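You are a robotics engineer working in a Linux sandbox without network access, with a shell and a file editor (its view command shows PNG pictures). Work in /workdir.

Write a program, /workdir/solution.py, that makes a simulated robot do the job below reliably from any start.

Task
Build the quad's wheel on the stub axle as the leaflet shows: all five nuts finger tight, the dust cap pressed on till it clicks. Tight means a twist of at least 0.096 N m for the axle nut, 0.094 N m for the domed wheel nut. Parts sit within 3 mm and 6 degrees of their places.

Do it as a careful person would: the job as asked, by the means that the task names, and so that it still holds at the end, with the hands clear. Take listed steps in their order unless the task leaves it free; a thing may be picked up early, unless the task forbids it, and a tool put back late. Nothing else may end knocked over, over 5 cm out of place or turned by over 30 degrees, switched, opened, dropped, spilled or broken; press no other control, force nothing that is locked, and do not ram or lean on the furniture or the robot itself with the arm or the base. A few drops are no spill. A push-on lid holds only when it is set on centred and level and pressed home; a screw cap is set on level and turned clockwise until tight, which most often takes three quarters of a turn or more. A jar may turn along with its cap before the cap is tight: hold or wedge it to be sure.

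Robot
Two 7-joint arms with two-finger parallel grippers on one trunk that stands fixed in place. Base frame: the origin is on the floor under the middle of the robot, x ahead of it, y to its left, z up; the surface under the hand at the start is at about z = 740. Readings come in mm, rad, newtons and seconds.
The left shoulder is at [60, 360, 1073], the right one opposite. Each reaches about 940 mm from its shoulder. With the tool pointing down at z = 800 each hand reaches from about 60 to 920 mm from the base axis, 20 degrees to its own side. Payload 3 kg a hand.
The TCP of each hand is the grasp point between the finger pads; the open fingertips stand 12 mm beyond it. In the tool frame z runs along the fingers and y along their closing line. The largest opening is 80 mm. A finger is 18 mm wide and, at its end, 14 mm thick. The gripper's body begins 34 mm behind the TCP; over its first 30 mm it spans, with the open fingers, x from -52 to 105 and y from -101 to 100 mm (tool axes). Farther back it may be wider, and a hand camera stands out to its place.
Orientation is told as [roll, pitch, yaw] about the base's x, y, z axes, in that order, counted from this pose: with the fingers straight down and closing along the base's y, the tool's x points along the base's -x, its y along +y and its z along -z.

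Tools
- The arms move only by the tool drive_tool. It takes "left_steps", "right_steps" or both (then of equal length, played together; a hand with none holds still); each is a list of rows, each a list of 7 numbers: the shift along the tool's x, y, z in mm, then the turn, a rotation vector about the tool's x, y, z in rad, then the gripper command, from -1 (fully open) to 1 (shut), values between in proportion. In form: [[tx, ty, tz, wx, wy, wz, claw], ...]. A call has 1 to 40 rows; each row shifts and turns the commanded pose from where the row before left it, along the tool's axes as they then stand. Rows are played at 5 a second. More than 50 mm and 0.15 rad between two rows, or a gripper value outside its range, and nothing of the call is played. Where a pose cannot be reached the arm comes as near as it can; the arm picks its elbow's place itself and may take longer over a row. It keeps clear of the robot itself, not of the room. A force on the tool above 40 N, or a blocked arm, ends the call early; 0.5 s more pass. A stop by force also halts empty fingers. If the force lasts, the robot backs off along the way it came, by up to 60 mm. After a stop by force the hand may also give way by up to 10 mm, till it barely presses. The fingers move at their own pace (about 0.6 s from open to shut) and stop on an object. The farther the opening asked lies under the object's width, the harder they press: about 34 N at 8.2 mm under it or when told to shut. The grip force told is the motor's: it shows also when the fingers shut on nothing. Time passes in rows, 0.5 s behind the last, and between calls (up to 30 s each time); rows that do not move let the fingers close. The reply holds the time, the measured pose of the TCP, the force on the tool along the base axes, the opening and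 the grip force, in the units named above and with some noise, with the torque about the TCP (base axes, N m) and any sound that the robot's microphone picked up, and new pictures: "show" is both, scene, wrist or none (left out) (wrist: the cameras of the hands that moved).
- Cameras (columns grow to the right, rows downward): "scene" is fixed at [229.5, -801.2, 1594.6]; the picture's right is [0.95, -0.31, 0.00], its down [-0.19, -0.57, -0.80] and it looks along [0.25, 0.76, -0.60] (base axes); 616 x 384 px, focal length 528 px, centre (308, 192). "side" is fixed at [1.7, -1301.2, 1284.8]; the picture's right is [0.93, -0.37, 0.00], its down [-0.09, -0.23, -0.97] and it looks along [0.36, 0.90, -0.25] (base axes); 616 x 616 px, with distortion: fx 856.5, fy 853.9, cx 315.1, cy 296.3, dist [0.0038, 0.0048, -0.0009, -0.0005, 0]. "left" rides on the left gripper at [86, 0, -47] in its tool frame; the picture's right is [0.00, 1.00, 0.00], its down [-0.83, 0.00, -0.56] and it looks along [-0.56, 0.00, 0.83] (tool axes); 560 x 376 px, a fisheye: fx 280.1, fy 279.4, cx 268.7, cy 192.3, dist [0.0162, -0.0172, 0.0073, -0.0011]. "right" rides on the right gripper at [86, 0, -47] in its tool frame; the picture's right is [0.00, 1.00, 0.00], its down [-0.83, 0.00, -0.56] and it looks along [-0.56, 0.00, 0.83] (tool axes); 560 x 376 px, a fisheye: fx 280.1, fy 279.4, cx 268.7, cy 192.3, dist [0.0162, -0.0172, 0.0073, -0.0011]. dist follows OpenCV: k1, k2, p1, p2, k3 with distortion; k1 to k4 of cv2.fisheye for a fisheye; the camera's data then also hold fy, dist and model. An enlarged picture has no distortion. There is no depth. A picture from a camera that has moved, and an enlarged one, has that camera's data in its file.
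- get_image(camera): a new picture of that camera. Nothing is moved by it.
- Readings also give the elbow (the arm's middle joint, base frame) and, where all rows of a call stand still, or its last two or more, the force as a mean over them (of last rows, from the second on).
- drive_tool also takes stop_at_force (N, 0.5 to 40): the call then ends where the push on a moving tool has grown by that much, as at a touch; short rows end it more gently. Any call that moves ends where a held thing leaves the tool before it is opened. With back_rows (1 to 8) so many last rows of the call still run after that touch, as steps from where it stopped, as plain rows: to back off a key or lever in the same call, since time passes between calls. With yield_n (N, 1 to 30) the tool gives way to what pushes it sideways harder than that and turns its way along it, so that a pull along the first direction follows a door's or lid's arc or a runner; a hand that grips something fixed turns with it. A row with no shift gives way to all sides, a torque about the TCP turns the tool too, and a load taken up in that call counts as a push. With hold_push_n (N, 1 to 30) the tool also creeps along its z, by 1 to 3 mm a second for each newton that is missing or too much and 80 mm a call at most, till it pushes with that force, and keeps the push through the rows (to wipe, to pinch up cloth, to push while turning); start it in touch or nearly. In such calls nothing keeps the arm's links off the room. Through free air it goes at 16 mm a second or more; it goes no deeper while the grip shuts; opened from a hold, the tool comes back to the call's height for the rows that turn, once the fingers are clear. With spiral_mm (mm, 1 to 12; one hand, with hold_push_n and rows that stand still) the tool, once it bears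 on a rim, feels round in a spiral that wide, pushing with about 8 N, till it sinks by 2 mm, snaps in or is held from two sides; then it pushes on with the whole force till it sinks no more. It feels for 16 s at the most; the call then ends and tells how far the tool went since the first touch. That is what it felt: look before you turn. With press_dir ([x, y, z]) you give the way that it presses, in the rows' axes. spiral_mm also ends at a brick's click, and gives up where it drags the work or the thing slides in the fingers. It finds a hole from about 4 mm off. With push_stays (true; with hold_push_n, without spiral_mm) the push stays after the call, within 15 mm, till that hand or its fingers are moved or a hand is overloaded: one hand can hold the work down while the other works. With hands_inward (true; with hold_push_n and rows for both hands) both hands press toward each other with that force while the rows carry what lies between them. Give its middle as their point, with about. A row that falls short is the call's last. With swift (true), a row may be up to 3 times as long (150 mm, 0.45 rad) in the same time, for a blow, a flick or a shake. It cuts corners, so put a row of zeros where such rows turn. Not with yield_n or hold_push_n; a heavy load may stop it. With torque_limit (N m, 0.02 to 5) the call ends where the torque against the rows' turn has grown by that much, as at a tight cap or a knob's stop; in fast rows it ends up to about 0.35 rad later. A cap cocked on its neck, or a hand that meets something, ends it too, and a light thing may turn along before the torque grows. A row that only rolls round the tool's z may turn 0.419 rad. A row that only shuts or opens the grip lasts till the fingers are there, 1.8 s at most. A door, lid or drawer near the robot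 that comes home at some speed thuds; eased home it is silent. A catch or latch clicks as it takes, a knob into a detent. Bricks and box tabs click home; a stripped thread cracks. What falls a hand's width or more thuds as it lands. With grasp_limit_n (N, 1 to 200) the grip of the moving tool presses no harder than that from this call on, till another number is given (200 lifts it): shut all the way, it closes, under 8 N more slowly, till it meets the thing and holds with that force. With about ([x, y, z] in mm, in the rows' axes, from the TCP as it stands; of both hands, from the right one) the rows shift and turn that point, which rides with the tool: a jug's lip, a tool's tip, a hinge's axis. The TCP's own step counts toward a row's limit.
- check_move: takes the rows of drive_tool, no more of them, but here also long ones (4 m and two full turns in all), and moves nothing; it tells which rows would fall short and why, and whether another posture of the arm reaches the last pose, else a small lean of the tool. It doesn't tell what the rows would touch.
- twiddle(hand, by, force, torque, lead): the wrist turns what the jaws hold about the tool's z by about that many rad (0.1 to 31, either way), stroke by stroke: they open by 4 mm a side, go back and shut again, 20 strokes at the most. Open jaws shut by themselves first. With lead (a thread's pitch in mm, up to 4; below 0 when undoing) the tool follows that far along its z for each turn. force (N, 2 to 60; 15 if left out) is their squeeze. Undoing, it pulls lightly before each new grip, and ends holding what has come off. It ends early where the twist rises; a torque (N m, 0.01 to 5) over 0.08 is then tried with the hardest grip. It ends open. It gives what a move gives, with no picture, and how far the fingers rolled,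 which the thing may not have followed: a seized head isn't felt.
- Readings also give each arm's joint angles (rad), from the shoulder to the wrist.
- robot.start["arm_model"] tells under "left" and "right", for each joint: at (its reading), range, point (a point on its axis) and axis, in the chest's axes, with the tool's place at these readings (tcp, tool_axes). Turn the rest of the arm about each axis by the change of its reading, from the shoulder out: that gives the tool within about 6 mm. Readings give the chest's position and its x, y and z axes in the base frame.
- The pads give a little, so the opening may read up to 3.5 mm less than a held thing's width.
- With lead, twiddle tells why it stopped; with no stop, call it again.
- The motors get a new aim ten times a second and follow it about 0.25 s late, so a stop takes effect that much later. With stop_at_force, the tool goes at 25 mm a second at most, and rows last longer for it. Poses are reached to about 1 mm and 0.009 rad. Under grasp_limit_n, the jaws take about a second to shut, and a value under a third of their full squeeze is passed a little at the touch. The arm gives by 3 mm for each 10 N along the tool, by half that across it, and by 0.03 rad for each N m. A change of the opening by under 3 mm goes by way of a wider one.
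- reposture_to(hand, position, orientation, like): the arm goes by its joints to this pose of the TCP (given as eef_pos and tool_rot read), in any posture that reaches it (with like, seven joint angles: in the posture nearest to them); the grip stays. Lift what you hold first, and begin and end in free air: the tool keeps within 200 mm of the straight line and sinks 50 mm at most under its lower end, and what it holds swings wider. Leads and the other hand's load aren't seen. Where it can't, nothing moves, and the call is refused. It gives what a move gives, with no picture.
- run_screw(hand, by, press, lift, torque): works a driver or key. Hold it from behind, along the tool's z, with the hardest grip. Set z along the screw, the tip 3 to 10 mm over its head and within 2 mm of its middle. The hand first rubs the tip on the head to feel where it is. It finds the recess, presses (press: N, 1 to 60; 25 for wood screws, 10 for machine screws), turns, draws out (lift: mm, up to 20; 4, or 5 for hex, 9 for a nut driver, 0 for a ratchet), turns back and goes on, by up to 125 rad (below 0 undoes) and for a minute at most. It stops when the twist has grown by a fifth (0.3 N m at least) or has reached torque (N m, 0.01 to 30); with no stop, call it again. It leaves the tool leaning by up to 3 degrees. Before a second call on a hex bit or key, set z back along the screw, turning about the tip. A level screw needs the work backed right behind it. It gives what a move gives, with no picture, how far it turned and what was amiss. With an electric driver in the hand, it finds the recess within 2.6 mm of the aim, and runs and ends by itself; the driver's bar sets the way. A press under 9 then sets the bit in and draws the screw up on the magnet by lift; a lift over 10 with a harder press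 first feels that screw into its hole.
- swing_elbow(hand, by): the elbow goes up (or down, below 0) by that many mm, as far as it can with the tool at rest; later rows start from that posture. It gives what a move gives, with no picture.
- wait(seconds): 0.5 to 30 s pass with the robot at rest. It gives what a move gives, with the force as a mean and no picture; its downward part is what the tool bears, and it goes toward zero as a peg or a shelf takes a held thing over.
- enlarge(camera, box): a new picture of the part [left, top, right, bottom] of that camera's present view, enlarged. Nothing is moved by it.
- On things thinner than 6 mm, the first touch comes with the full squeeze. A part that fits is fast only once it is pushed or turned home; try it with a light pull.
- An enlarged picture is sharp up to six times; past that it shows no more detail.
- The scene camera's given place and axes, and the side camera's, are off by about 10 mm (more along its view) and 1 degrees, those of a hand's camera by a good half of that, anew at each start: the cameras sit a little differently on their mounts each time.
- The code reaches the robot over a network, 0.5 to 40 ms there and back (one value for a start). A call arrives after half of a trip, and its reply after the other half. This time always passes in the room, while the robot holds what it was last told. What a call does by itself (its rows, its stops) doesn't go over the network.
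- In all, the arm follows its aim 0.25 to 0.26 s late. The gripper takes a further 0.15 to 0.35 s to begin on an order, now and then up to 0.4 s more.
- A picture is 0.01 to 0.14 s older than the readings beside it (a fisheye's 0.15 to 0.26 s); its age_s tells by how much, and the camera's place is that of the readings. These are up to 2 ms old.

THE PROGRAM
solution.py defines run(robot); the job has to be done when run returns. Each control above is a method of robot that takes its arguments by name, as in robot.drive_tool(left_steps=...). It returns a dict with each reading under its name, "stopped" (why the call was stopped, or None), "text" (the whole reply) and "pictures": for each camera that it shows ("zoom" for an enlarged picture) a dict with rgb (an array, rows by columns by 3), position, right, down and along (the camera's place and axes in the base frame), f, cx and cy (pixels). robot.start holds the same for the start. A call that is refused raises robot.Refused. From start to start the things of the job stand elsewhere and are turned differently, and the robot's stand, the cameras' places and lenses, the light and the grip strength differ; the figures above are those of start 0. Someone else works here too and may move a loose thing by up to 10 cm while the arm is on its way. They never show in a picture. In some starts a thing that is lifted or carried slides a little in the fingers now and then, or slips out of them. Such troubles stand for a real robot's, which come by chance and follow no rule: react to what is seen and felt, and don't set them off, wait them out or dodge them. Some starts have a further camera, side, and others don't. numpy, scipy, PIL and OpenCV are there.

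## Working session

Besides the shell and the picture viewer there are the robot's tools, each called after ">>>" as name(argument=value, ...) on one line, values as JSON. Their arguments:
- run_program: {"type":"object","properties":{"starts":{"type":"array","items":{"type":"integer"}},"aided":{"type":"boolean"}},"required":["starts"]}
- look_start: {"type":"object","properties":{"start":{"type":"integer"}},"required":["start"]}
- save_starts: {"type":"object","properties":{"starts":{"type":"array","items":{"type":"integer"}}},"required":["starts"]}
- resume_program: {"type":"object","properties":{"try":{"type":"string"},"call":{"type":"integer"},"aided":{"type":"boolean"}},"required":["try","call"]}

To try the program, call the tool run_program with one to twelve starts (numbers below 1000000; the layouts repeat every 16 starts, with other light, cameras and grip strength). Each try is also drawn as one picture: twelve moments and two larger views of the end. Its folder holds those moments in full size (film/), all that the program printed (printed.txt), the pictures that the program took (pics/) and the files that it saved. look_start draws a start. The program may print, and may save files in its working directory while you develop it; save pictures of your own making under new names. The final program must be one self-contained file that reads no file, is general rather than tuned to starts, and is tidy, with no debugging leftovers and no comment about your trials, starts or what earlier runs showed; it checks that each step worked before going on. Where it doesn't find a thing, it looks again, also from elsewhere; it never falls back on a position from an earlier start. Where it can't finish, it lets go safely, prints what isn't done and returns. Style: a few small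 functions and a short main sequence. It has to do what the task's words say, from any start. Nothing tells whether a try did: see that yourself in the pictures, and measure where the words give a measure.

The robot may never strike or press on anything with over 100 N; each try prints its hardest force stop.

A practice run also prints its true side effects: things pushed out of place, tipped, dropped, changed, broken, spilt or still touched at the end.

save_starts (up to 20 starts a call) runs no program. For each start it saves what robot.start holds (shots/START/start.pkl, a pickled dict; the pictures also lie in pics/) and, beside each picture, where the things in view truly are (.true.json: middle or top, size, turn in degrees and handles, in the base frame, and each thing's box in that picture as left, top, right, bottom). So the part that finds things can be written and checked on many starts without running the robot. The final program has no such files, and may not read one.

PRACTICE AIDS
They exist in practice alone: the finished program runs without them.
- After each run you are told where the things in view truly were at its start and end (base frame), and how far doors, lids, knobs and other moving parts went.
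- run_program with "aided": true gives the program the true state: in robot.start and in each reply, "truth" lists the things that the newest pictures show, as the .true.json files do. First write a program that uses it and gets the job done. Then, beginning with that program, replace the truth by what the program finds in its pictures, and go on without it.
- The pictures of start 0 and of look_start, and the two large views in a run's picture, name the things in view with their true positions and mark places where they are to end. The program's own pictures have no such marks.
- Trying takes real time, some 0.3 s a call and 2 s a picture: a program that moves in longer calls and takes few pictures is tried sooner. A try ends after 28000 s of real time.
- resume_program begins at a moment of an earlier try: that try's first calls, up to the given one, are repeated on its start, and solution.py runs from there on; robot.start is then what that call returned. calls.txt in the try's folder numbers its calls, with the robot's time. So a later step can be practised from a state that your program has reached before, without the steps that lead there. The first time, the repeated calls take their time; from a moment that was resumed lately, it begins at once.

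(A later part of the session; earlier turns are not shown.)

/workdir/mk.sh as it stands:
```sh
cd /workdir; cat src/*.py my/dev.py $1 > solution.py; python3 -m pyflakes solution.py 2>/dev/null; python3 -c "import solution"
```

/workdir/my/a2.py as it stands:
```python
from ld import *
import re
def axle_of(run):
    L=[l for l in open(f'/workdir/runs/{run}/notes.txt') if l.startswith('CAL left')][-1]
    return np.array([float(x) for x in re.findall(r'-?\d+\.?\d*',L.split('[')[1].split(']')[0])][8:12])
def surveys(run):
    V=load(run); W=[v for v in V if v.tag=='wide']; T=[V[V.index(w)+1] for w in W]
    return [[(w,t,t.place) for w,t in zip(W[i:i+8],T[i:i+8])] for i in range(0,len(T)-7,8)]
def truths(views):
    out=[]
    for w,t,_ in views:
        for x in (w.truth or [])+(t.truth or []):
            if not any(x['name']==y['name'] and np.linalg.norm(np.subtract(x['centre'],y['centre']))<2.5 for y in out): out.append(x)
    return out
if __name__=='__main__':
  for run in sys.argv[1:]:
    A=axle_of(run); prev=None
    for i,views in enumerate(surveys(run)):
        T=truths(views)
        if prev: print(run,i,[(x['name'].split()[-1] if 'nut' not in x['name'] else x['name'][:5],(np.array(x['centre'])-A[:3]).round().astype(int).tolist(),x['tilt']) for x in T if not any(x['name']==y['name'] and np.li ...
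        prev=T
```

```bash
cd /workdir; cat src/f_work.py
```

```text
# ---------------------------------------------------------------- finding, taking and moving parts

CRUISE, CARRY = 175, 105                        # above the table: an empty hand's TCP, a carried part's underside
TUCK = 0.35                                     # a clockwise roll swings the left elbow out, so it starts tucked in
TILES = [(110, 230), (110, 30), (110, -170), (110, -370), (-110, -370), (-110, -170), (-110, 30), (-110, 230)]
VIEWPOINTS = [(0, 0, 330), (-25, 40, 310), (25, -40, 350)]      # each new survey shifts its tiles and its distance
WALL_SIDE = 195                                 # how far left of the axle the camera may aim, to stay off the wall


def survey(bench):
    """Looks over the whole bench and lists the loose parts anew."""
    hand, views = bench.left, []
    park(bench.right)
    *shift, distance = VIEWPOINTS[bench.surveys % len(VIEWPOINTS)]
    bench.surveys += 1
    hand.rise(bench.axle[2] + CRUISE)
    hand.grip(80)
    hand.swing(bench.axle + 280 * UP, hand.bearing(bench.axle))
    middles = [bench.axle + [*np.add(tile, shift), 0] for tile in TILES]
    for middle in sorted(middles, key=lambda place: apart(place, hand.shoulder) < 580):
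        near = apart(middle, hand.shoulder) < 580
        for pose in [(0, -LENS_PITCH)] if near else [(-np.pi, LENS_PITCH), (-np.pi, 0.85)]:
            if hand.point_camera(np.minimum(middle, bench.axle + [999, WALL_SIDE, 0]), distance, *pose):
                break
        TAG[0] = "wide"; wide = hand.look(middle, 400); TAG[0] = "tile"  # dev
        views.append((wide, hand.look(middle, 165), middle))
    hand.swing(bench.axle + 280 * UP, hand.bearing(bench.axle), tuck=TUCK)
    bench.take_stock(views)
    bench.map_floor(views)
    say(bench, "survey: missing", [k.name for k in KINDS if bench.missing(k)], [(p.kind.name, "lying" if p.kind in LYING else "other", p.pose[:4]) for p in bench.parts if p.kind.becomes or p.pose[2] > bench.axle[2] + 5])  # dev


def park(hand):
    if apart(hand.tcp, hand.home) > 10:
        hand.rise(TABLE + CRUISE)
        hand.swing(hand.home, 0)


def approach(bench, grasp, above):
    """Takes the empty hand from on high to a pose over a grasp; it turns where there is room for that."""
    hand, high = grasp.hand, bench.axle[2] + CRUISE
    park(bench.right if hand is bench.left else bench.left)
    hand.rise(high)
    station, wrist = bench.axle + CRUISE * UP if hand is bench.left else hand.home, grasp.yaw - hand.bearing(grasp.tcp)
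    if apart(hand.tcp, station) > 80 and apart(hand.tcp, hand.home) > 20:
        hand.go(station, hand.yaw + hand.bearing(station) - hand.bearing(hand.tcp), rest=0)
    hand.swing(station, hand.bearing(station) + wrist, tuck=(TUCK + 0.15 * wrist) * (hand is bench.left))
    hand.go([*grasp.tcp[:2], high], grasp.yaw, grasp.lean, rest=0)
    hand.go(grasp.tcp + above * UP, grasp.yaw, grasp.lean, step=25, rest=3)


def close_on(kind, pose, grasp):
    """Lowers the open hand from just over a part and grips it."""
    hand = grasp.hand
    if hand.lower(grasp.tcp + UP, 5, grasp.lean):
        raise Trouble(f"the fingers met something on their way to the {kind.name}")
    hand.trim(grasp.tcp, grasp.yaw, grasp.lean)
    hand.grip(grasp.width + 12 if kind.inside else 0)
    if abs(hand.width - grasp.width) > 3.5:
        NOTES.append(f"width {hand.width}")  # dev
        hand.grip(opening(kind, grasp.width))
        raise Trouble(f"the fingers missed the {kind.name}")
    hand.load = Load(kind, (pose[:3] - hand.tcp) @ hand.R * [1, 0, 1], hand.width, pose, grasp)


def look_closely(hand, part):
    """The part's pose in a picture from close by or, failing that, from higher up."""
    kind = part.kind
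    for _ in range(2):
        TAG[0] = "hover " + kind.name  # dev
        view = hand.look(part.pose[:3] + kind.height / 2 * UP, kind.radius + 12)
        pose, share = fit([view], kind, part.pose, reach=2.5)
        if share < 0.75:
            pose, share = max([(pose, share)] + [fit([view], kind, part.pose + np.r_[3.5 * heading(k), 0, 0, 0])
                                                 for k in np.arange(6) * np.pi / 3], key=lambda found: found[1])
        NOTES.append(f"{hand.robot.t:.0f} hover {kind.name} {'fallen' if kind.becomes else ''} {hand.side} {pose[:3]} {(pose - part.pose)[[0, 1, 3]]} {share:.2f} lean {np.linalg.norm(hand.lean):.2f}")  # dev
        if share > 0.62:
            return pose
        hand.go(hand.tcp + 60 * UP, lean=hand.lean, rest=3)
    raise Trouble(f"the {kind.name} is no longer where it was seen")


def take(bench, part, grasp):
    """Looks at the part from close by, grips it and lifts it."""
    hand, kind = grasp.hand, part.kind
    hand.rise(bench.axle[2] + CRUISE)
    hand.grip(opening(kind, grasp.width))
    approach(bench, grasp, hover_height(kind))
    pose = look_closely(hand, part)
    grasp = grasp.moved(part.pose, pose)
    hand.go([*grasp.tcp[:2], pose[2] + TIP + max(kind.height + 6, 34)], grasp.yaw, grasp.lean, step=12, rest=0)
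    close_on(kind, pose, grasp)
    bench.parts.remove(part)
    hand.rise(hand.tcp[2] + 10, step=6)
    hand.rise(hand.tcp[2] + bench.axle[2] + CARRY - held_pose(hand)[2])


def held_pose(hand):
    load = hand.load
    return np.r_[hand.tcp + hand.R @ load.offset, load.origin[3] + hand.yaw - load.grasp.yaw, 0, 0]


def carry(bench, hand, place, yaw, lean=(0, 0, 0)):
    """Brings the held part on high over a place; returns the TCP that puts its underside at that place."""
    tcp = place - attitude(yaw, lean) @ hand.load.offset
    over = np.r_[tcp[:2], tcp[2] - place[2] + bench.axle[2] + CARRY]
    hand.rise(over[2] - 2)
    hand.go(over, hand.yaw + hand.bearing(tcp) - hand.bearing(hand.tcp), lean, step=30, rest=0)
    hand.go(over, yaw, lean, rest=2)
    return tcp


def release(hand):
    hand.grip(max(10.5, opening(hand.load.kind, hand.load.width + 1)))      # never so narrow as to clamp the axle


def put_down(hand, tcp, lean):
    """Lowers the held part from on high till it touches, and lets go."""
    hand.go(tcp + 18 * UP, lean=lean, step=20)
    hand.lower(tcp - 5 * UP, 4, lean, step=2)
    release(hand)
    hand.rise(hand.tcp[2] + 30, step=12)


def set_down(bench, hand, pose):
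    """Carries the held part to a pose on the bench."""
    kind, grasp = hand.load.kind, hand.load.grasp.moved(hand.load.origin, pose)
    put_down(hand, carry(bench, hand, pose[:3], grasp.yaw, grasp.lean), grasp.lean)
    bench.parts.append(Part(kind, pose))


def ferry(bench, part):
    """Moves a part to a handy spot; a neighbour that hems it in goes first."""
    def best_grasp(part, without):
        return max((bench.grasp(hand, part.kind, part.pose, bench.posts(without), LEANS)
                    for hand in (bench.left, bench.right)), key=lambda grasp: grasp.worth)

    grasp = best_grasp(part, [part])
    if grasp.gap < 3:
        neighbours = [(other, best_grasp(other, [other])) for other in bench.parts
                      if other is not part and apart(other.pose, part.pose) < other.kind.radius + 110]
        part, grasp = max([(part, grasp)] + [choice for choice in neighbours if choice[1].gap > 3],
                          key=lambda choice: best_grasp(part, [part, choice[0]]).gap)
    if grasp.gap < 1:
        raise Trouble(f"no hand can get at the {part.kind.name}")
    spot = bench.free_spot(part, grasp)
    say(bench, "ferry", part.kind.name, part.pose[:2], "to", spot[:2], "gap", round(grasp.gap, 1))  # dev
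    take(bench, part, grasp)
    set_down(bench, grasp.hand, spot)


def turn_over(bench, part):
    """Gives a fallen part a quarter turn toward upright; where there is no room for that, it is moved first."""
    first, second = max((bench.flip(hand, part.kind, part.pose, bench.posts([part]))
                         for hand in (bench.left, bench.right)), key=lambda grasps: grasps[0].gap)
    if first.gap < 4:
        return ferry(bench, part)
    take(bench, part, first)
    hand, second = first.hand, second.moved(part.pose, first.hand.load.origin)
    hand.rise(bench.axle[2] + CRUISE)
    hand.go([*second.tcp[:2], hand.tcp[2]], second.yaw, second.lean)
    put_down(hand, second.tcp, second.lean)
    say(bench, "flipped", part.kind.name, hand.side, second.tcp, "gap", round(first.gap, 1))  # dev
    survey(bench)


def direct_grasp(bench, part, without, wheel):
    """The left hand's upright grasp on a part beside that wheel; it has no gap where the part lies under it."""
    grasp = bench.grasp(bench.left, part.kind, part.pose, bench.posts(without, wheel))
    grasp.gap = min(grasp.gap, apart(part.pose, bench.axle) - wheel[0] - part.kind.radius + 2)
    return grasp


def fetch(bench, kind):
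    """Ends with a part of this kind upright in the left hand."""
    for _ in range(9):
        choices = [(part, direct_grasp(bench, part, [part], bench.wheel))
                   for part in bench.parts if part.kind.upright() is kind]
        if not choices:
            raise Trouble(f"no {kind.name} was found")
        part, grasp = max(choices, key=lambda choice: (choice[0].kind is kind, choice[1].gap))
        if part.kind.becomes:
            turn_over(bench, part)
        elif grasp.gap < 4:
            ferry(bench, part)
        else:
            return take(bench, part, grasp)
    raise Trouble(f"the {kind.name} could not be brought within reach")


def make_room(bench, kind, wheel):
    """Moves aside what the wheel would cover or hem in, once a part of this kind has made it that large."""
    for _ in range(12):
        near = [part for part in bench.parts if apart(part.pose, bench.axle) < wheel[0] + part.kind.radius + 60]
        in_way = [part for part in near if part.kind is not kind and direct_grasp(bench, part, bench.parts, wheel).gap < 4]
        if not in_way:
            return
        ferry(bench, in_way[0])
    raise Trouble(f"no room could be made for the {kind.name}")


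def free_hands(bench):
    """After trouble: what a hand still holds goes back to its place and the hands go up. Tells whether one did."""
    put_back = False
    for hand in (bench.left, bench.right):
        if hand.load and hand.load.origin[2] < bench.axle[2] + 15:
            with suppress(Trouble):
                if not hand.move(hand.tcp + 12 * UP, lean=hand.lean, step=3, stop_at_force=12):
                    set_down(bench, hand, hand.load.origin)
                    put_back = True
        if hand.load:
            release(hand)
        hand.rise(bench.axle[2] + CRUISE, step=15)
    return put_back
```

```bash
cd /workdir; cat src/g_build.py; cat my/dev.py; cat my/t15.py
```

```text
# ---------------------------------------------------------------- building the wheel

ENTRY = 89                                      # a part's underside just over the axle's tip
STROKE = 5 * np.pi / 3                          # five flats of a nut: nearly all that the wrist can roll
TIGHT = 0.135                                   # N m; well over what is asked, for the readings are noisy
NUT_PLAY = 6.5                                  # how far the fingers open beyond a nut to go back
TRIES = 6
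HUB_TOP = replace(HUB, edges=HUB.edges[1:] + [four_rings(3, 68)])       # the boss, and the studs or the nuts on them
ASIDE = [radius * heading(2.4 * k) for k, radius in enumerate(0.45 * np.sqrt(np.arange(22)))]


@dataclass
class Step:
    """A part to be fitted. Heights are above the table."""
    kind: Kind
    seat: float                                 # its underside when it is home
    depth: float                                # its underside when the hand has taken it as far as it can
    lowest: float = 0                           # how low the fingertips may go there
    stud: int = None
    wheel: tuple = None                         # what stands on the plate afterwards


STEPS = [Step(COLLAR, 20, 58), Step(BEARING, 28, 58), Step(TUBE, 38, 56), Step(HUB, 28, 28, wheel=WITH_HUB),
         Step(BEARING, 58, 68.5, 74.2), Step(AXLE_NUT, 68.5, 78, 74.2), Step(LOWER_RIM, 43, 61, wheel=WITH_RIM),
         Step(TYRE, 36, 36, wheel=WITH_TYRE), Step(UPPER_RIM, 65, 65),
         *(Step(DOMED_NUT, 68, 75, 88.6, stud) for stud in (0, 2, 1, 3)), Step(CAP, 69, 69)]
THREADS = {AXLE_NUT: (1.5, 5.5), DOMED_NUT: (1.25, 19)}     # the pitch, and how high the fingertips turn the nut


def target(bench, step):
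    """Where on the table's plane the step's part belongs."""
    if bench.hub is None or step.kind is AXLE_NUT:
        return bench.axle
    return np.r_[(bench.hub if step.stud is None else studs(bench.hub)[step.stud])[:2], bench.axle[2]]


def easy_yaw(hand, place):
    """A yaw near the present one that leaves the wrist room to turn either way."""
    return np.clip(hand.yaw - hand.bearing(hand.tcp), -2.4, 0.9) + hand.bearing(place)


def look_at_wheel(bench, place, radius, turn):
    """Two pictures of a place on the wheel, from either side."""
    hand, views = bench.left, []
    hand.rise(bench.axle[2] + 135, step=15)
    yaw = easy_yaw(hand, bench.axle) + turn
    for side in (-1, 1):
        hand.go(bench.axle + 150 * UP + attitude(yaw) @ [-25, 55 * side, 0], yaw, rest=3)
        views.append(hand.look(place, radius))
        views[-1].axle = bench.axle
    return views


def track_hub(bench, views):
    """Notes the hub's pose, for it has play and turns freely; tells whether the pictures show it."""
    pose, share = best_fit(views, HUB_TOP, bench.axle + 28 * UP, free=(0, 1, 2, 3))
    say(bench, "  hub", pose[:3] - bench.axle, round(np.degrees(pose[3])), round(share, 2))  # dev
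    if share > 0.38:
        bench.hub = np.r_[pose[:3], nearest(pose[3], bench.hub[3], np.pi / 2), 0, 0]
    return share > 0.38


def find_on_wheel(bench, step):
    """The pose of the step's part on the wheel, if any: on its seat or, by a second look, caught higher up."""
    kind = step.kind
    for turn, top in ((0, step.seat), (-0.8, AXLE_TIP)):
        middle, half = (step.seat + top + kind.height) / 2, min(kind.radius, 63) + 12 + (top - step.seat) / 2
        TAG[0] = "wheel " + kind.name  # dev
        views = look_at_wheel(bench, bench.axle + middle * UP, half if bench.hub is None else max(half, 55), turn)
        if bench.hub is None or track_hub(bench, views):
            pose, share = max((best_fit(views, kind, target(bench, step) + z * UP, free=(0, 1, 2, 3))
                               for z in np.arange(step.seat, top + 1, 3)), key=lambda found: found[1])
            coloured = max(colour_share(view, kind, pose[:3]) for view in views) > 0.35
            say(bench, "inspect", kind.name, pose[:3] - target(bench, step) - step.seat * UP, round(share, 2), coloured, truth_near(bench, pose, 5)[-2:])  # dev
            if apart(pose, target(bench, step)) < 3 and (share > 0.62 if kind in THREADS else share > 0.5 and coloured):
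                return pose
    return None


def is_home(bench, step, pose):
    return pose is not None and abs(pose[2] - bench.axle[2] - step.seat) < 2.5


def work_yaw(bench, step, turn):
    """The hand's yaw on the wheel, for a part that is turned by `turn` in the hand."""
    hand, place = bench.left, target(bench, step)
    if step.kind in THREADS:
        return hand.bearing(place) + 1.85
    if bench.hub is None:
        return easy_yaw(hand, place)
    return nearest(bench.hub[3] - (turn if step.kind.period else np.pi / 4), easy_yaw(hand, place), np.pi / 2)


def bring(bench, step):
    """Fetches the step's part and holds it just over its place."""
    hand, kind = bench.left, step.kind
    fetch(bench, kind)
    tcp = carry(bench, hand, target(bench, step) + ENTRY * UP, work_yaw(bench, step, held_pose(hand)[3] - hand.yaw))
    held = held_pose(hand)
    TAG[0] = "held " + kind.name  # dev
    pose, share = fit([hand.look(held[:3] + kind.height / 2 * UP, min(kind.radius, 70) + 12)], kind, held)
    say(bench, "held", kind.name, (pose[:3] - held[:3]) @ hand.R, round(pose[3] - held[3], 2), round(share, 2), "w", hand.width, held[:3] - [0, 0, 740], truth_held(bench, kind, held))  # dev
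    if share < 0.45 or apart(pose, held) > 2.2:
        raise Trouble(f"the {kind.name} has slid in the fingers")
    hand.go(tcp, step=10)


def take_on_wheel(bench, step, pose):
    """Grips a part where it is caught on the wheel."""
    hand, kind = bench.left, step.kind
    tips = max(pose[2] + kind.tips, bench.axle[2] + step.lowest + 0.3)
    yaw = work_yaw(bench, step, 0)
    if kind.period:
        yaw = nearest(pose[3] + kind.period / 2, yaw - kind.period / 2, kind.period)
    hand.grip(kind.width + NUT_PLAY if kind in THREADS else opening(kind, kind.width))
    hand.go([*pose[:2], bench.axle[2] + 125 + TIP], yaw)
    close_on(kind, pose, Grasp(hand, np.r_[pose[:2], tips + TIP], yaw, np.zeros(3), kind.width))


def sink(bench, step):
    """Lowers the held part to its depth. Where it catches on an edge, it is lifted and tried a little aside."""
    hand = bench.left
    end = target(bench, step) + step.depth * UP - attitude(hand.yaw) @ hand.load.offset
    aim, edge, tries = end, np.inf, 0
    while hand.lower(aim - UP, 3.5, step=1) and hand.tcp[2] > end[2] + 2.2:
        say(bench, "  peck", hand.tcp - end, hand.force)  # dev
        if hand.tcp[2] < edge - 2.5:
            end, edge, tries = aim, hand.tcp[2], 0
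        if tries >= 9 and held_pose(hand)[2] < bench.axle[2] + 60:
            return                              # it is well on the axle, and will settle once it is let go
        if tries == len(ASIDE):
            raise Trouble(f"the {step.kind.name} did not go down")
        aim, tries = end + ASIDE[tries], tries + 1
        hand.move([*aim[:2], hand.tcp[2] + 2], rest=0)
    say(bench, "sunk", held_pose(hand)[:3] - target(bench, step) - step.depth * UP, hand.force)  # dev


def let_go(bench, step):
    """Releases the part; the hub, and the bearing in it, are first centred on the axle."""
    hand = bench.left
    if step.kind in (HUB, BEARING) and bench.hub is not None:
        hand.trim(np.r_[(bench.axle - hand.R @ hand.load.offset)[:2], hand.tcp[2]], within=0.4)
    release(hand)


def catch_thread(bench, step):
    """Turns the held nut on its thread till a light pull shows that it has caught; returns how far it has to go."""
    hand, first = bench.left, bench.left.yaw
    for _ in range(3):
        sink(bench, step)
        hand.roll(work_yaw(bench, step, 0) - STROKE, hold_push_n=3, torque_limit=0.1)
        way = held_pose(hand)[2] - bench.axle[2] - step.seat
        say(bench, "first", round(way, 1), round(hand.yaw - first, 2), hand.force, CALLS[-1][-1][:100])  # dev
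        if hand.move(hand.tcp + 4 * UP, step=1, stop_at_force=3):
            return way
        hand.roll(first)
    raise Trouble(f"the {step.kind.name} did not catch its thread")


def regrip(hand, kind, tcp, yaw, within):
    hand.grip(kind.width + NUT_PLAY)
    hand.roll(yaw)
    hand.trim(tcp, yaw, within=within)
    hand.grip(0)
    if abs(hand.width - kind.width) > 3:
        NOTES.append(f"width {hand.width}")  # dev
        hand.grip(kind.width + NUT_PLAY)
        raise Trouble(f"the fingers missed the {kind.name}")


def tighten(hand):
    """Turns on in small steps till the wrist feels the twist of a tight nut; tells whether it came."""
    twists = [0, 0]
    while len(twists) < 16 and np.mean(twists[-3:]) < TIGHT and (len(twists) < 7 or max(twists[-4:]) > 0.05):
        hand.drive([[0, 0, -0.3 * (hand.force[2] > 2), 0, 0, 0.05], [0] * 6])
        twists.append(hand.twist * (hand.force[2] < 3))     # fingers that rub on the wheel feel a twist too
        NOTES.append(f"      tw {hand.twist} w {hand.width} z {hand.tcp[2] - 752:.1f} F {hand.force}")  # dev
    NOTES.append(f"   twists {twists[2:]} w {hand.width} z {hand.tcp[2] - 752:.1f} F {hand.force}")  # dev
    return np.mean(twists[-3:]) >= TIGHT


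def run_down(bench, step, way):
    """Turns a started nut down in quick strokes; where one meets resistance, the nut is tried for tight."""
    hand, kind, place = bench.left, step.kind, target(bench, step)
    (pitch, hold), first, stopped = THREADS[kind], work_yaw(bench, step, 0), False
    for _ in range(20):
        drawn = np.clip(way, 0, pitch * STROKE / TURN)      # the nut draws the fingers down with it
        tips, yaw = max(step.seat + way + hold, step.lowest + drawn), nearest(hand.yaw, first - 0.45, np.pi / 3)
        regrip(hand, kind, place + (tips + TIP) * UP, yaw, 0.4 if way < 2.5 else 0.9)
        if stopped and tighten(hand):
            return hand.grip(kind.width + NUT_PLAY)
        z0 = hand.tcp[2] - TIP - bench.axle[2]  # dev
        stopped = hand.roll(first - STROKE, torque_limit=0.1)
        way -= pitch * (yaw - hand.yaw) / TURN
        say(bench, "  stroke", (hand.tcp - place)[:2], "tips", round(tips, 1), round(z0, 1), round(hand.tcp[2] - TIP - bench.axle[2], 1), "way", round(way, 1), round(hand.yaw - yaw, 2), hand.width, hand.twist, hand.force, stopped)  # dev
    hand.grip(kind.width + NUT_PLAY)
    raise Trouble(f"the {kind.name} did not come tight")


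def press_home(bench, step):
    """Presses on the cap with shut fingers till it has clicked."""
    hand, top = bench.left, target(bench, step) + (step.seat + CAP.height + TIP) * UP
    hand.rise(top[2] + 12, step=12)
    hand.grip(0)
    for force in (22, 32):
        hand.go(top + 7 * UP, step=15)
        hand.move(top - 16 * UP, step=1.2, stop_at_force=force)
        say(bench, "press", hand.tcp - top, hand.force, CALLS[-1][-1][:60], hand.heard)  # dev
        hand.rise(top[2] + 20, step=12)
        if "snap" in hand.heard or "click" in hand.heard:
            return hand.grip(45)
    raise Trouble("the dust cap did not click")


def fit_part(bench, step, again):
    """Fits one part. After trouble it may be on the wheel already, where it fell or was left."""
    hand, kind = bench.left, step.kind
    pose = find_on_wheel(bench, step) if again and bench.missing(kind) else None
    if kind in THREADS or not is_home(bench, step, pose):
        bring(bench, step) if pose is None else take_on_wheel(bench, step, pose)
        hand.heard = ""
        if kind in THREADS:
            run_down(bench, step, catch_thread(bench, step))
        else:
            sink(bench, step)
            let_go(bench, step)
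    if kind is CAP:
        press_home(bench, step)
    if not is_home(bench, step, find_on_wheel(bench, step)):
        raise Trouble(f"the {kind.name} is not on its seat")


def attempt(bench, action):
    """Carries out an action; after trouble it frees the hands, takes stock and tries again."""
    for tries in range(TRIES):
        try:
            if tries and not free_hands(bench):
                survey(bench)
            return action(tries > 0)
        except Trouble as trouble:
            say(bench, "TROUBLE", trouble, CALLS[-1][-1][:150], bench.left.tcp)  # dev
            if tries == TRIES - 1:
                raise


def prepare(left, right):
    """Calibrates both wrist cameras on the plate and takes stock of the bench."""
    park(right)
    TAG[0] = "cal"  # dev
    bench = Bench(left, right, locate_plate(left))
    park(left)
    TAG[0] = "calR"  # dev
    calibrate(right, look_at_plate(right, bench.plate), bench.plate)
    while bench.surveys < 2 and any(bench.missing(kind) for kind in KINDS):
        survey(bench)
    return bench


def do_step(bench, step):
    if step.wheel:
        attempt(bench, lambda again: make_room(bench, step.kind, step.wheel))
    if step.kind is HUB:
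        bench.hub = np.r_[bench.axle, 0, 0, 0]
    attempt(bench, lambda again: fit_part(bench, step, again))
    bench.due[step.kind] -= 1
    bench.wheel = step.wheel or bench.wheel


def run(robot):
    hands, bench, steps = [Hand(robot, side) for side in ("left", "right")], None, list(STEPS)
    try:
        bench = prepare(*hands)
        while steps:
            do_step(bench, steps[0])
            steps.pop(0)
    except (Trouble, robot.Refused) as trouble:
        print(f"Stopped: {trouble}. Not fitted: {', '.join(step.kind.name for step in steps)}.")
    with suppress(Trouble, robot.Refused):
        if bench:
            free_hands(bench)
        for hand in hands:
            park(hand)


# ---- dev only
import pickle
np.set_printoptions(precision=2,suppress=True,linewidth=170)
LOG=[]; CALLS=[]; TAG=[""]; TRUTH={}
_look=Hand.look
class _Spy:
    def __init__(s,robot): s.r=robot; s.start=robot.start; s.t=0; s.last=robot.start; s.Refused=robot.Refused; s.truth=[]
    def __getattr__(s,k):
        f=getattr(s.r,k)
        def g(**a):
            s.last=f(**a); s.t=s.last.get("t",s.t)
            if k=="enlarge": s.truth=s.last.get("truth") or []
            else:
                ex=" | ".join(l for l in s.last["text"].split("\n") if l and not l.startswith(("left_","right_","t:","chest","left joints","right joints")))
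                CALLS.append((k,{x:(y if "steps" not in x else (len(y),np.sum(y,0).round(2).tolist())) for x,y in a.items()},TAG[0],{x:y for x,y in s.last.items() if x not in ("pictures","text")},ex))
            return s.last
        return g
def look(self,place,radius):
    v=_look(self,place,radius); r=self.robot.last; pic=dict(r["pictures"]["zoom"]); pic["jpg"]=cv2.imencode(".png",pic.pop("rgb"))[1]
    LOG.append(dict(tag=TAG[0],pic=pic,tcp=self.tcp,width=self.width,error=self.error.copy(),place=np.array(place),truth=r.get("truth"),t=self.robot.t,side=self.side,shade=self.table_shade,load=self.load and (self.load.kind.name,self.load.offset)))
    return v
Hand.look=look
NOTES=[]
def say(bench,*a):
    NOTES.append(" ".join(str(x) for x in (round(bench.left.robot.t),)+a))
def truth_near(bench,pose,r=12):
    return [(t["name"][-8:],t["centre"][:2],t["foot_top_z"][0]-740,t["yaw"],t["tilt"]) for t in bench.left.robot.truth if apart(t["centre"],pose)<r]
def dump():
    pickle.dump(LOG,open("log.pkl","wb")); pickle.dump(CALLS,open("calls.pkl","wb")); open("notes.txt","w").write("\n".join(NOTES)+"\n")
_run=run
def run(robot):
    robot=_Spy(robot)
    try: _run(robot)
    finally: dump(); print("t",robot.t)
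def truth_held(bench,kind,pose):
    return [(t["centre"][:2],t["foot_top_z"][0]-740,t["tilt"]) for t in bench.left.robot.truth if apart(t["centre"],pose)<12 and t["foot_top_z"][0]>820]

def _drop(bench,kind):
    best=None
    for part in [p for p in bench.parts if p.kind is kind]:
        g=bench.grasp(bench.left,kind,part.pose,bench.posts([part]))
        if g.gap>3 and (best is None or g.gap>best[1].gap): best=part,g
    if not best: return say(bench,"skip",kind.name)
    part,grasp=best; hand=grasp.hand
    take(bench,part,grasp)
    lean=lean_to(hand.bearing(hand.tcp),0.6)
    hand.go(hand.tcp,lean=lean); hand.go(hand.tcp-30*UP,lean=lean); release(hand); hand.rise(bench.axle[2]+CRUISE)
def _truth(bench,key):
    T=bench.left.robot.get_image(camera="left").get("truth") or []
    say(bench,"TRUTH",[(t["centre"],t["tilt"],t["yaw"]) for t in T if key in t["name"]])
def _run(robot):
    global survey
    bench=prepare(Hand(robot,"left"),Hand(robot,"right"))
    real=survey
    for kind,lying in ((TUBE,LYING_TUBE),(CAP,LYING_CAP)):
        fake=replace(kind,becomes=lying); [p for p in bench.parts if p.kind is kind][0].kind=fake
        try:
            while any(p.kind is fake for p in bench.parts):
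                part=[p for p in bench.parts if p.kind is fake][0]
                survey=lambda b: b.parts.append(Part(lying,part.pose))
                turn_over(bench,part)
        except Trouble as e: say(bench,"TROUBLE",e); free_hands(bench); real(bench)
    survey=real
    try: _drop(bench,DOMED_NUT)
    except Trouble as e: say(bench,"TROUBLE",e); free_hands(bench)
    survey(bench)
    for kind,key in ((TUBE,"tube"),(DOMED_NUT,"wheel nut"),(CAP,"cap")):
        for _ in range(5):
            fallen=[p for p in bench.parts if p.kind.becomes and p.kind.upright() is kind]
            if not fallen: break
            try: turn_over(bench,fallen[0])
            except Trouble as e:
                say(bench,"TROUBLE",e,CALLS[-1][-1][:150])
                if not free_hands(bench): survey(bench)
                if "no free" in str(e) or "no hand" in str(e): break
    park(bench.left)
```

```bash
cd /workdir; for s in 15 45 39; do echo == $s; grep -v "^CAL\|^TOUCH" runs/029_start$s/notes.txt | cut -c1-220; done; cat my/pl.py; cat my/pl2.py; ls runs/029_start43 runs/029_start43/film
```

```text
== 15
100 survey: missing [] []
100 ferry distance tube [659.69 260.29] to [560.8  272.29] gap 9.1
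136 hover distance tube fallen left [660.03 260.18 739.9 ] [ 0.35 -0.12  0.  ] 0.94 lean 0.00
175 hover distance tube fallen right [560.62 272.07 739.9 ] [-0.18 -0.22  0.  ] 1.00 lean 0.82
204 flipped distance tube right [559.06 270.09 760.53] gap 8.4
204 ferry dust cap [635.39 -61.57] to [569.8  -78.71] gap 21.0
228 hover dust cap fallen right [635.45 -62.   739.9 ] [ 0.07 -0.43  0.  ] 0.81 lean 0.01
257 hover dust cap fallen right [568.73 -78.18 739.9 ] [-1.08  0.53  0.  ] 1.00 lean 0.82
281 flipped dust cap right [569.9  -77.53 760.3 ] gap 8.2
296 hover domed nut  left [592.1   -0.46 739.9 ] [ 0.53 -0.6  -0.03] 0.94 lean 0.01
342 survey: missing ['dust cap'] [('distance tube', 'lying', array([559.08, 275.42, 739.9 ,   2.41]))]
342 ferry distance tube [559.08 275.42] to [695.8  -96.71] gap 4.0
379 hover distance tube fallen left [560.08 273.23 739.9 ] [ 1.   -2.19  0.05] 0.94 lean 0.00
420 hover distance tube fallen left [ 693.84 -101.53  739.9 ] [-1.97 -4.82 -0.02] 0.99 lean 0.82
445 flipped distance tube left [691.03 -99.43 760.72] gap 8.4
480 survey: missing [] [('dust cap', 'lying', array([566.88, -78.27, 739.9 ,   2.08])), ('domed nut', 'lying', array([609.07,  14.37, 739.9 ,   3.56]))]
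480 ferry domed nut [609.07  14.37] to [542.8   11.29] gap 19.1
517 hover domed nut fallen left [609.3   14.77 739.9 ] [0.23 0.4  0.  ] 0.93 lean 0.01
554 hover domed nut fallen left [542.47  11.54 739.9 ] [-0.33  0.25 -0.  ] 0.94 lean 0.82
582 flipped domed nut left [547.29   8.04 761.19] gap 6.2
621 survey: missing [] [('dust cap', 'lying', array([567.23, -79.29, 739.9 ,   2.08]))]
659 hover dust cap fallen right [566.97 -80.17 739.9 ] [-0.26 -0.89  0.01] 0.76 lean 0.82
687 flipped dust cap right [568.13 -79.51 760.3 ] gap 8.9
726 survey: missing [] []
== 45
113 survey: missing [] []
113 ferry distance tube [659.38 109.31] to [573.95 231.44] gap 11.3
154 hover distance tube fallen right [659.63 108.75 740.2 ] [ 0.25 -0.55  0.  ] 0.98 lean 0.01
194 hover distance tube fallen right [575.54 231.62 740.2 ] [1.59 0.18 0.  ] 0.97 lean 0.82
218 flipped distance tube right [573.88 229.72 760.83] gap 8.4
231 hover dust cap fallen left [531.57  85.66 740.2 ] [-0.03  0.17  0.  ] 1.00 lean 0.82
258 flipped dust cap left [532.73  84.99 760.6 ] gap 8.9
271 hover domed nut  left [643.08  61.92 740.2 ] [-0.06  0.38 -0.05] 0.94 lean 0.01
321 survey: missing [] [('domed nut', 'lying', array([639.48,  73.72, 740.2 ,   4.14])), ('distance tube', 'lying', array([573.85, 234.63, 740.2 ,   2.43])), ('dust cap', 'lying', array([531.33,  88.09, 740.2 ,   0.98]))
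365 hover distance tube fallen right [575.31 233.16 740.2 ] [ 1.46 -1.47 -0.01] 0.99 lean 0.82
395 flipped distance tube right [572.99 230.54 761.02] gap 8.4
434 survey: missing [] [('dust cap', 'lying', array([528.86,  82.17, 740.2 ,   1.04])), ('domed nut', 'lying', array([639.31,  74.29, 740.2 ,   4.15]))]
434 ferry domed nut [639.31  74.29] to [510.95 -29.56] gap 11.8
470 hover domed nut fallen left [639.53  74.15 740.2 ] [ 0.22 -0.13  0.  ] 0.88 lean 0.01
511 hover domed nut fallen left [511.2  -30.69 740.2 ] [ 0.25 -1.13 -0.  ] 0.97 lean 0.83
536 flipped domed nut left [515.71 -34.59 761.49] gap 6.9
573 survey: missing [] [('dust cap', 'lying', array([529.29,  82.35, 740.2 ,   1.06]))]
573 ferry dust cap [529.29  82.35] to [537.95  33.44] gap 12.2
606 hover dust cap fallen left [531.45  81.42 740.2 ] [ 2.16 -0.93 -0.06] 0.60 lean 0.21
608 hover dust cap fallen left [528.54  82.99 740.2 ] [-0.74  0.64 -0.04] 0.80 lean 0.21
638 hover dust cap fallen left [537.87  31.75 740.2 ] [-0.08 -1.68 -0.01] 0.78 lean 0.82
668 flipped dust cap left [538.97  30.99 760.6 ] gap 8.9
703 survey: missing [] []
== 39
110 survey: missing [] []
110 ferry distance tube [556.53 470.11] to [510.84 281.16] gap 13.1
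147 hover distance tube fallen left [557.08 470.04 740.  ] [ 0.55 -0.07  0.  ] 0.93 lean 0.09
184 hover distance tube fallen right [511.33 281.05 740.  ] [ 0.5  -0.11  0.  ] 0.97 lean 0.82
209 flipped distance tube right [509.88 278.99 760.63] gap 8.4
209 ferry dust cap [595.11 -46.47] to [501.84 -51.84] gap 16.5
228 hover dust cap fallen left [595.46 -46.58 740.  ] [ 0.35 -0.11  0.  ] 0.96 lean 0.00
259 hover dust cap fallen left [501.99 -51.65 740.  ] [0.15 0.19 0.  ] 1.00 lean 0.83
283 flipped dust cap left [502.97 -52.57 760.4 ] gap 8.8
300 hover domed nut  left [599.64 -99.16 740.  ] [0.55 0.2  0.3 ] 0.95 lean 0.00
350 survey: missing [] [('distance tube', 'lying', array([508.26, 285.14, 740.  ,   2.51])), ('dust cap', 'lying', array([502.59, -48.04, 740.  ,   2.28]))]
350 ferry distance tube [508.26 285.14] to [564.84 -69.84] gap 4.0
391 hover distance tube fallen right [509.6  282.86 740.  ] [ 1.34 -2.27  0.01] 0.88 lean 0.00
424 hover distance tube fallen right [564.19 -69.6  740.  ] [-0.65  0.24 -0.19] 0.74 lean 0.82
426 TROUBLE the fingers met something on their way to the distance tube stopped in row 3 (right hand): the force on the tool changed by as much as was asked; the commanded pose now lies on the row's line, as far along as
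468 survey: missing [] [('dust cap', 'lying', array([503.14, -53.13, 740.  ,   0.83])), ('domed nut', 'lying', array([ 610.31, -118.42,  740.  ,    6.11])), ('distance tube', 'lying', array([563.57, -65.88, 740.  ,   1.8
468 ferry distance tube [563.57 -65.88] to [528.84 263.16] gap 17.0
508 hover distance tube fallen right [563.71 -69.86 740.  ] [ 0.13 -3.97  0.06] 0.94 lean 0.00
552 hover distance tube fallen right [527.67 266.61 740.  ] [-1.17  3.45 -0.  ] 0.57 lean 0.83
554 hover distance tube fallen right [526.05 267.67 740.  ] [-2.78  4.51 -0.  ] 0.64 lean 0.83
584 flipped distance tube right [523.94 264.88 760.82] gap 8.4
620 survey: missing [] [('dust cap', 'lying', array([501.66, -52.02, 740.  ,   0.82])), ('domed nut', 'lying', array([ 610.15, -118.4 ,  740.  ,    6.1 ]))]
620 ferry domed nut [ 610.15 -118.4 ] to [492.84 479.16] gap 11.3
657 hover domed nut fallen left [ 610.74 -118.17  740.  ] [0.6  0.23 0.  ] 0.76 lean 0.10
694 hover domed nut fallen left [492.85 479.09 740.  ] [ 0.02 -0.07  0.  ] 0.91 lean 0.82
717 flipped domed nut left [498.59 480.69 761.29] gap 6.6
753 survey: missing [] [('dust cap', 'lying', array([501.51, -51.83, 740.  ,   0.84]))]
790 hover dust cap fallen left [501.25 -51.46 740.  ] [-0.26  0.37 -0.  ] 0.68 lean 0.82
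813 flipped dust cap left [502.25 -52.36 760.4 ] gap 8.9
849 survey: missing [] []
from a2 import *
import time,os
def robot_for(run):
    s=int(run.split('start')[1])
    class R: start=pickle.load(open(f'/workdir/shots/{s%16}/start.pkl','rb'))
    return R
def bench_for(run,k=0):
    R=robot_for(run); L,Rh=Hand(R,'left'),Hand(R,'right'); b=Bench(L,Rh,axle_of(run)); f=f'/workdir/my/cache/{run}_{k}.pkl'
    if os.path.exists(f):
        parts=pickle.load(open(f,'rb'))[0]; b.parts=[Part((STANDING+LYING)[i],p) for i,p in parts]; b.map_floor(surveys(run)[k])
    else:
        views=surveys(run)[k]; t=time.time(); b.take_stock(views); b.map_floor(views); print('stock time',round(time.time()-t,1))
        pickle.dump(([((STANDING+LYING).index(p.kind),p.pose) for p in b.parts],),open(f,'wb'))
    return b
out=[]
def take(bench,part,grasp): bench.parts.remove(part); grasp.hand.load=Load(part.kind,np.zeros(3),0,part.pose,grasp); out.append([part.kind.name[-9:],grasp.hand.side[0],round(float(grasp.gap)),round(float(np.linalg.norm(grasp.lean)),2)])
def set_down(bench,hand,pose): bench.parts.append(Part(hand.load.kind,pose)); out[-1].append(('->',(hand.load.origin[:2]-bench.axle[:2]).round().astype(int).tolist(),(pose[:2]-bench.axle[:2]).round().astype(int).tolist()))
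ns.update(take=take,set_down=set_down,say=lambda *a:None)
if __name__=='__main__':
  os.makedirs('/workdir/my/cache',exist_ok=True)
  for run in sys.argv[1:]:
    b=bench_for(run); out.clear(); t=time.time(); print(run,'missing',[k.name for k in KINDS if b.missing(k)],[p.kind.name for p in b.parts if p.kind.becomes])
    try:
        for step in STEPS:
            if step.wheel: ns['make_room'](b,step.kind,step.wheel)
            ns['fetch'](b,step.kind); b.due[step.kind]-=1; b.wheel=step.wheel or b.wheel
    except Trouble as e: print('   FAIL',e)
    print('   ',round(time.time()-t,1),'s; direct gaps',[o[2] for o in out if len(o)==4])
    for o in out:
        if len(o)>4: print('      ',o)
from pl import *
import copy
rng=np.random.default_rng(0)
# plan the recovery of a fallen part at random places, at its own turn in the build
for run in sys.argv[1:]:
  b=bench_for(run); todo=list(STEPS); res=[]
  for step in STEPS:
    if step.wheel: ns['make_room'](b,step.kind,step.wheel)
    if step.kind in (TUBE,CAP) or step.stud==2:
      keep=list(b.parts); own=[p for p in keep if p.kind is step.kind][0]
      for fallen in {TUBE:[LYING_TUBE]*3,DOMED_NUT:[LYING_NUT]*3,CAP:[UPTURNED_CAP,LYING_CAP,LYING_CAP]}[step.kind]:
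        b.parts=[p for p in keep if p is not own]
        while True:
            u=rng.random(); at=own.pose[:3]*u+b.axle*(1-u)+np.r_[rng.normal(0,50,2),0]
            part=Part(fallen,np.r_[at,rng.random()*6.28,0,0]); b.from_foreign=b.from_edge
            if b.has_place(part) and b.lookup(b.from_edge,at[None])[0]>12 and apart(at,b.axle)>b.wheel[0]+8: break
        b.parts.append(part); out.clear(); t=time.time()
        try:
            for i in range(5):
                part=[p for p in b.parts if p.kind is fallen][0]
                f,s=max((b.flip(h,fallen,part.pose,b.posts([part])) for h in (b.left,b.right)),key=lambda g:g[0].gap)
                if f.gap>=4: break
                ns['ferry'](b,part)
            res.append(f"{fallen.name[-3:]}:{i}{f.hand.side[0]}")
        except Trouble as e: res.append(f"{fallen.name[-3:]}:FAIL({str(e)[:12]} {(at-b.axle)[:2].round()})")
      b.parts=keep
    try: ns['fetch'](b,step.kind)
    except Trouble as e: res.append('MAIN FAIL '+str(e)); break
    b.due[step.kind]-=1; b.wheel=step.wheel or b.wheel
  print(run,*res,flush=True)
runs/029_start43:
calls.pkl
calls.txt
film
film.png
log.pkl
notes.txt
pics
printed.txt
solution.py

runs/029_start43/film:
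00_0s.png
01_18s.png
02_44s.png
03_62s.png
04_90s.png
05_137s.png
06_172s.png
07_204s.png
08_285s.png
09_357s.png
10_455s.png
11_519s.png
```

```bash
cd /workdir; sh mk.sh; cd my; timeout 500 python3 pl.py 029_start15 029_start43; grep -h "inspect" ../runs/028_start18/notes.txt ../runs/028_start29/notes.txt ../runs/028_start23/notes.txt ../runs/028_start27/notes.txt | cut -c1-110
```

```text
stock time 27.0
029_start15 missing [] []
    7.2 s; direct gaps [29, 17, 9, 33, 13, 14, 35, 26, 19, 36, 32, 29, 27, 55]
       ['wheel hub', 'r', 23, 0.1, ('->', [77, -320], [-15, -288])]
       [' rim half', 'l', 19, 0.3, ('->', [105, -180], [-141, 9])]
       [' rim half', 'r', 32, 0.0, ('->', [-38, -145], [-60, -180])]
       ['domed nut', 'l', 17, 0.3, ('->', [139, -40], [-24, -297])]
stock time 22.5
029_start43 missing [] []
    12.0 s; direct gaps [13, 29, 13, 54, 25, 50, 53, 14, 12, 45, 23, 16, 60, 27]
       ['ss collar', 'l', 14, 0.1, ('->', [104, -13], [-114, 63])]
       ['ance tube', 'l', 20, 0.1, ('->', [93, -69], [-114, 63])]
       ['domed nut', 'l', 11, 0.1, ('->', [-7, 113], [-141, 153])]
       [' rim half', 'l', 31, 0.3, ('->', [93, -195], [39, -171])]
       [' rim half', 'r', 26, 0.0, ('->', [-101, -119], [-123, -153])]
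       ['domed nut', 'l', 12, 0.6, ('->', [53, -359], [-24, -297])]
179 inspect brass collar [-0.16  0.07  0.19] 0.76 True [('s collar', [638.0, 245.0], 20.0, -164.0, 0)]
218 inspect wheel bearing [-0.13  0.29 -0.39] 0.83 True [('s collar', [638.0, 245.0], 20.0, -164.0, 0), (' bea
259 inspect distance tube [-0.32  0.37 -0.21] 0.89 True [('nce tube', [638.0, 245.0], 38.0, 0.0, 0), (' bearin
307 inspect wheel hub [ 0.1  -0.09 -0.79] 0.78 True [(' bearing', [638.0, 245.0], 28.0, -179.0, 0), ('heel hub
348 inspect wheel bearing [-0.53  0.11 -0.34] 0.61 True [(' bearing', [638.0, 245.0], 58.0, 19.0, 0), ('heel h
475 inspect axle nut [-0.17 -0.14  0.12] 0.98 True [('heel hub', [638.0, 245.0], 28.0, -45.0, 0), ('axle nut',
550 inspect lower rim half [0.01 0.17 0.52] 0.69 True [('rim half', [638.0, 245.0], 43.0, -47.0, 180), ('axle 
638 inspect tyre [-0.74 -0.02  0.42] 0.71 True [('bly tyre', [637.0, 246.0], 36.0, 55.0, 0), ('axle nut', [638
677 inspect upper rim half [-0.48  0.45  0.75] 0.83 True [('bly tyre', [637.0, 246.0], 36.0, 55.0, 0), ('axle 
805 inspect domed nut [0.06 0.05 0.14] 0.82 True [('heel nut', [670.0, 242.0], 68.0, 156.0, 0)]
946 inspect domed nut [-0.01  0.01  0.22] 0.84 True [('heel nut', [605.0, 251.0], 68.0, -73.0, 0)]
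1294 inspect domed nut [-0.1  -0.03  0.07] 0.89 True [('heel nut', [647.0, 277.0], 68.0, -79.0, 0)]
1749 inspect domed nut [0.18 0.06 0.14] 0.86 True [('heel nut', [625.0, 215.0], 68.0, 154.0, 0)]
1834 inspect dust cap [ 0.27 -0.21 -0.58] 0.83 True [('axle nut', [638.0, 245.0], 68.0, -175.0, 0), ('dust cap
178 inspect brass collar [-0.33 -0.25 -0.31] 0.7 True [('s collar', [688.0, 195.0], 20.0, -87.0, 0)]
224 inspect wheel bearing [-0.62  0.26 -0.19] 0.87 True [('s collar', [688.0, 195.0], 20.0, -87.0, 0), (' bear
262 inspect distance tube [-0.18  0.23 -0.01] 0.73 True [('nce tube', [688.0, 195.0], 38.0, -146.0, 0), (' bea
396 inspect wheel hub [-0.04 -0.01 -0.33] 0.86 True [(' bearing', [688.0, 195.0], 28.0, -149.0, 0), ('heel hub
441 inspect wheel bearing [-0.48 -0.23 -0.62] 0.63 True [(' bearing', [688.0, 195.0], 28.0, -149.0, 0), ('heel
659 inspect axle nut [-0.05  0.09  0.26] 0.96 True [('heel hub', [688.0, 195.0], 28.0, -45.0, 0), ('axle nut',
740 inspect lower rim half [ 0.19 -1.14 -0.06] 0.65 True [('rim half', [688.0, 194.0], 43.0, -43.0, 180), ('ax
981 inspect tyre [ 1.33 -0.55  0.2 ] 0.69 True [('bly tyre', [689.0, 195.0], 36.0, -45.0, 0), ('axle nut', [68
1024 inspect upper rim half [-0.04 -0.81  0.78] 0.76 True [('bly tyre', [689.0, 195.0], 36.0, -45.0, 0), ('axl
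1157 inspect domed nut [0.14 0.12 0.11] 0.83 True [('heel nut', [720.0, 190.0], 68.0, -102.0, 0)]
1417 inspect domed nut [-0.12  0.08 -0.38] 0.79 True [('heel nut', [659.0, 209.0], 68.0, 29.0, 0)]
1615 inspect domed nut [-0.05  0.    0.  ] 0.81 True [('heel nut', [706.0, 222.0], 68.0, 90.0, 0)]
1803 inspect domed nut [ 0.29 -0.18 -0.23] 0.81 True [('heel nut', [667.0, 170.0], 68.0, 30.0, 0)]
1852 inspect dust cap [ 1.67 -0.97 -1.66] 0.64 True [('axle nut', [688.0, 195.0], 69.0, -57.0, 0), ('dust cap'
183 inspect brass collar [ 0.19  0.16 -0.2 ] 0.84 True [('s collar', [688.0, 245.0], 20.0, 45.0, 0)]
223 inspect wheel bearing [-0.27  0.11 -0.33] 0.78 True [('s collar', [688.0, 245.0], 20.0, 45.0, 0), (' beari
262 inspect distance tube [-0.01 -0.05 -0.7 ] 0.82 True [('nce tube', [688.0, 245.0], 38.0, -56.0, 0), (' bear
316 inspect wheel hub [-0.03  0.03 -0.19] 0.9 True [(' bearing', [688.0, 245.0], 28.0, -161.0, 0), ('heel hub'
357 inspect wheel bearing [ 0.59  0.11 -0.69] 0.71 True [(' bearing', [688.0, 245.0], 28.0, -161.0, 0), ('heel
472 inspect axle nut [-0.12 -0.1   0.16] 0.97 True [('heel hub', [687.0, 245.0], 28.0, -44.0, 0), ('axle nut',
544 inspect lower rim half [ 0.35 -0.01 -0.33] 0.76 True [('rim half', [688.0, 244.0], 43.0, -42.0, 180), ('ax
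641 inspect tyre [0.54 0.51 0.52] 0.71 True [('bly tyre', [688.0, 245.0], 36.0, 55.0, 0), ('axle nut', [688.0,
684 inspect upper rim half [-0.76  0.17  0.83] 0.83 True [('bly tyre', [687.0, 244.0], 36.0, 55.0, 0), ('axle 
896 inspect domed nut [ 0.11  0.07 -0.25] 0.94 True [('heel nut', [720.0, 241.0], 68.0, 41.0, 0)]
1265 inspect domed nut [-0.05  0.06 -0.32] 0.95 True [('heel nut', [657.0, 256.0], 68.0, -82.0, 0)]
1578 inspect domed nut [-0.11 -0.09  0.19] 0.92 True [('heel nut', [704.0, 273.0], 68.0, -37.0, 0)]
196 inspect brass collar [ 0.11 -0.02  0.44] 0.73 True [('s collar', [738.0, 245.0], 20.0, -53.0, 0)]
231 inspect wheel bearing [-0.14  0.08  0.15] 0.85 True [('s collar', [738.0, 245.0], 20.0, -53.0, 0), (' bear
295 inspect distance tube [-0.21 -0.14  0.29] 0.82 True [('nce tube', [738.0, 245.0], 38.0, 113.0, 0), (' bear
338 inspect wheel hub [-0.04  0.1  -0.46] 0.9 True [(' bearing', [738.0, 245.0], 28.0, 154.0, 0), ('heel hub',
374 inspect wheel bearing [-0.37  0.14 -0.95] 0.62 True [(' bearing', [738.0, 245.0], 58.0, 129.0, 0), ('heel 
488 inspect axle nut [0.01 0.14 0.05] 0.98 True [('heel hub', [738.0, 245.0], 28.0, 135.0, 0), ('axle nut', [7
```

```bash
cd /workdir; cp -r src src_029; cat my/sub.py; grep -hv "# dev$" src/*.py | awk 'length>120{print length": "$0}'; grep -n "# dev" src/*.py | cut -c1-100; python3 -m pyflakes --version; python3 -m pycodestyle --version
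```

```text
def sub(f,a,b):
    f='/workdir/src/'+f if '/' not in f else f
    s=open(f).read(); assert s.count(a)==1,(f,a,s.count(a)); open(f,'w').write(s.replace(a,b))
122:         posts += [(*screw[:2], *size) for screw in plate_screws(self.plate) for size in ((6, SCREW_TOP), (14, PLATE_TOP))]
122:         return self.left.reaches(pose[:3] + kind.tips * UP, spare=25) and self.grasp(self.left, kind, pose, posts).gap > 9
123:             if (apart(spot, part.pose) > 40 and self.room(grasp.moved(part.pose, pose), kind, pose, self.posts([part])) > 6
123:         in_way = [part for part in near if part.kind is not kind and direct_grasp(bench, part, bench.parts, wheel).gap < 4]
src/a_core.py:212:            NOTES.append(f"REFUSED {refusal} {tcp} {yaw} {lean}")  # dev
src/c_plate.py:90:    NOTES.append(f"CAL {hand.side} {fitted} {len(views)} {len(seen)} {close} {miss
src/c_plate.py:106:    NOTES.append(f"TOUCH {height:.2f} {hand.force}")  # dev
src/d_parts.py:245:            DBG.append((score[i, j], share))  # dev
src/d_parts.py:249:DBG = []  # dev
src/e_bench.py:141:        self.found = found  # dev
src/f_work.py:26:        TAG[0] = "wide"; wide = hand.look(middle, 400); TAG[0] = "tile"  # dev
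src/f_work.py:31:    say(bench, "survey: missing", [k.name for k in KINDS if bench.missing(k)], [(p.
src/f_work.py:61:        NOTES.append(f"width {hand.width}")  # dev
src/f_work.py:71:        TAG[0] = "hover " + kind.name  # dev
src/f_work.py:77:        NOTES.append(f"{hand.robot.t:.0f} hover {kind.name} {'fallen' if kind.becom
src/f_work.py:148:    say(bench, "ferry", part.kind.name, part.pose[:2], "to", spot[:2], "gap", roun
src/f_work.py:164:    say(bench, "flipped", part.kind.name, hand.side, second.tcp, "gap", round(firs
src/g_build.py:58:    say(bench, "  hub", pose[:3] - bench.axle, round(np.degrees(pose[3])), round(s
src/g_build.py:69:        TAG[0] = "wheel " + kind.name  # dev
src/g_build.py:75:            say(bench, "inspect", kind.name, pose[:3] - target(bench, step) - step
src/g_build.py:101:    TAG[0] = "held " + kind.name  # dev
src/g_build.py:103:    say(bench, "held", kind.name, (pose[:3] - held[:3]) @ hand.R, round(pose[3] -
src/g_build.py:127:        say(bench, "  peck", hand.tcp - end, hand.force)  # dev
src/g_build.py:136:    say(bench, "sunk", held_pose(hand)[:3] - target(bench, step) - step.depth * U
src/g_build.py:154:        say(bench, "first", round(way, 1), round(hand.yaw - first, 2), hand.force
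src/g_build.py:167:        NOTES.append(f"width {hand.width}")  # dev
src/g_build.py:178:        NOTES.append(f"      tw {hand.twist} w {hand.width} z {hand.tcp[2] - 752:
src/g_build.py:179:    NOTES.append(f"   twists {twists[2:]} w {hand.width} z {hand.tcp[2] - 752:.1f
src/g_build.py:193:        z0 = hand.tcp[2] - TIP - bench.axle[2]  # dev
src/g_build.py:196:        say(bench, "  stroke", (hand.tcp - place)[:2], "tips", round(tips, 1), ro
src/g_build.py:209:        say(bench, "press", hand.tcp - top, hand.force, CALLS[-1][-1][:60], hand.
src/g_build.py:242:            say(bench, "TROUBLE", trouble, CALLS[-1][-1][:150], bench.left.tcp)  
src/g_build.py:250:    TAG[0] = "cal"  # dev
src/g_build.py:253:    TAG[0] = "calR"  # dev
python3.13: No module named pyflakes
python3.13: No module named pycodestyle
```

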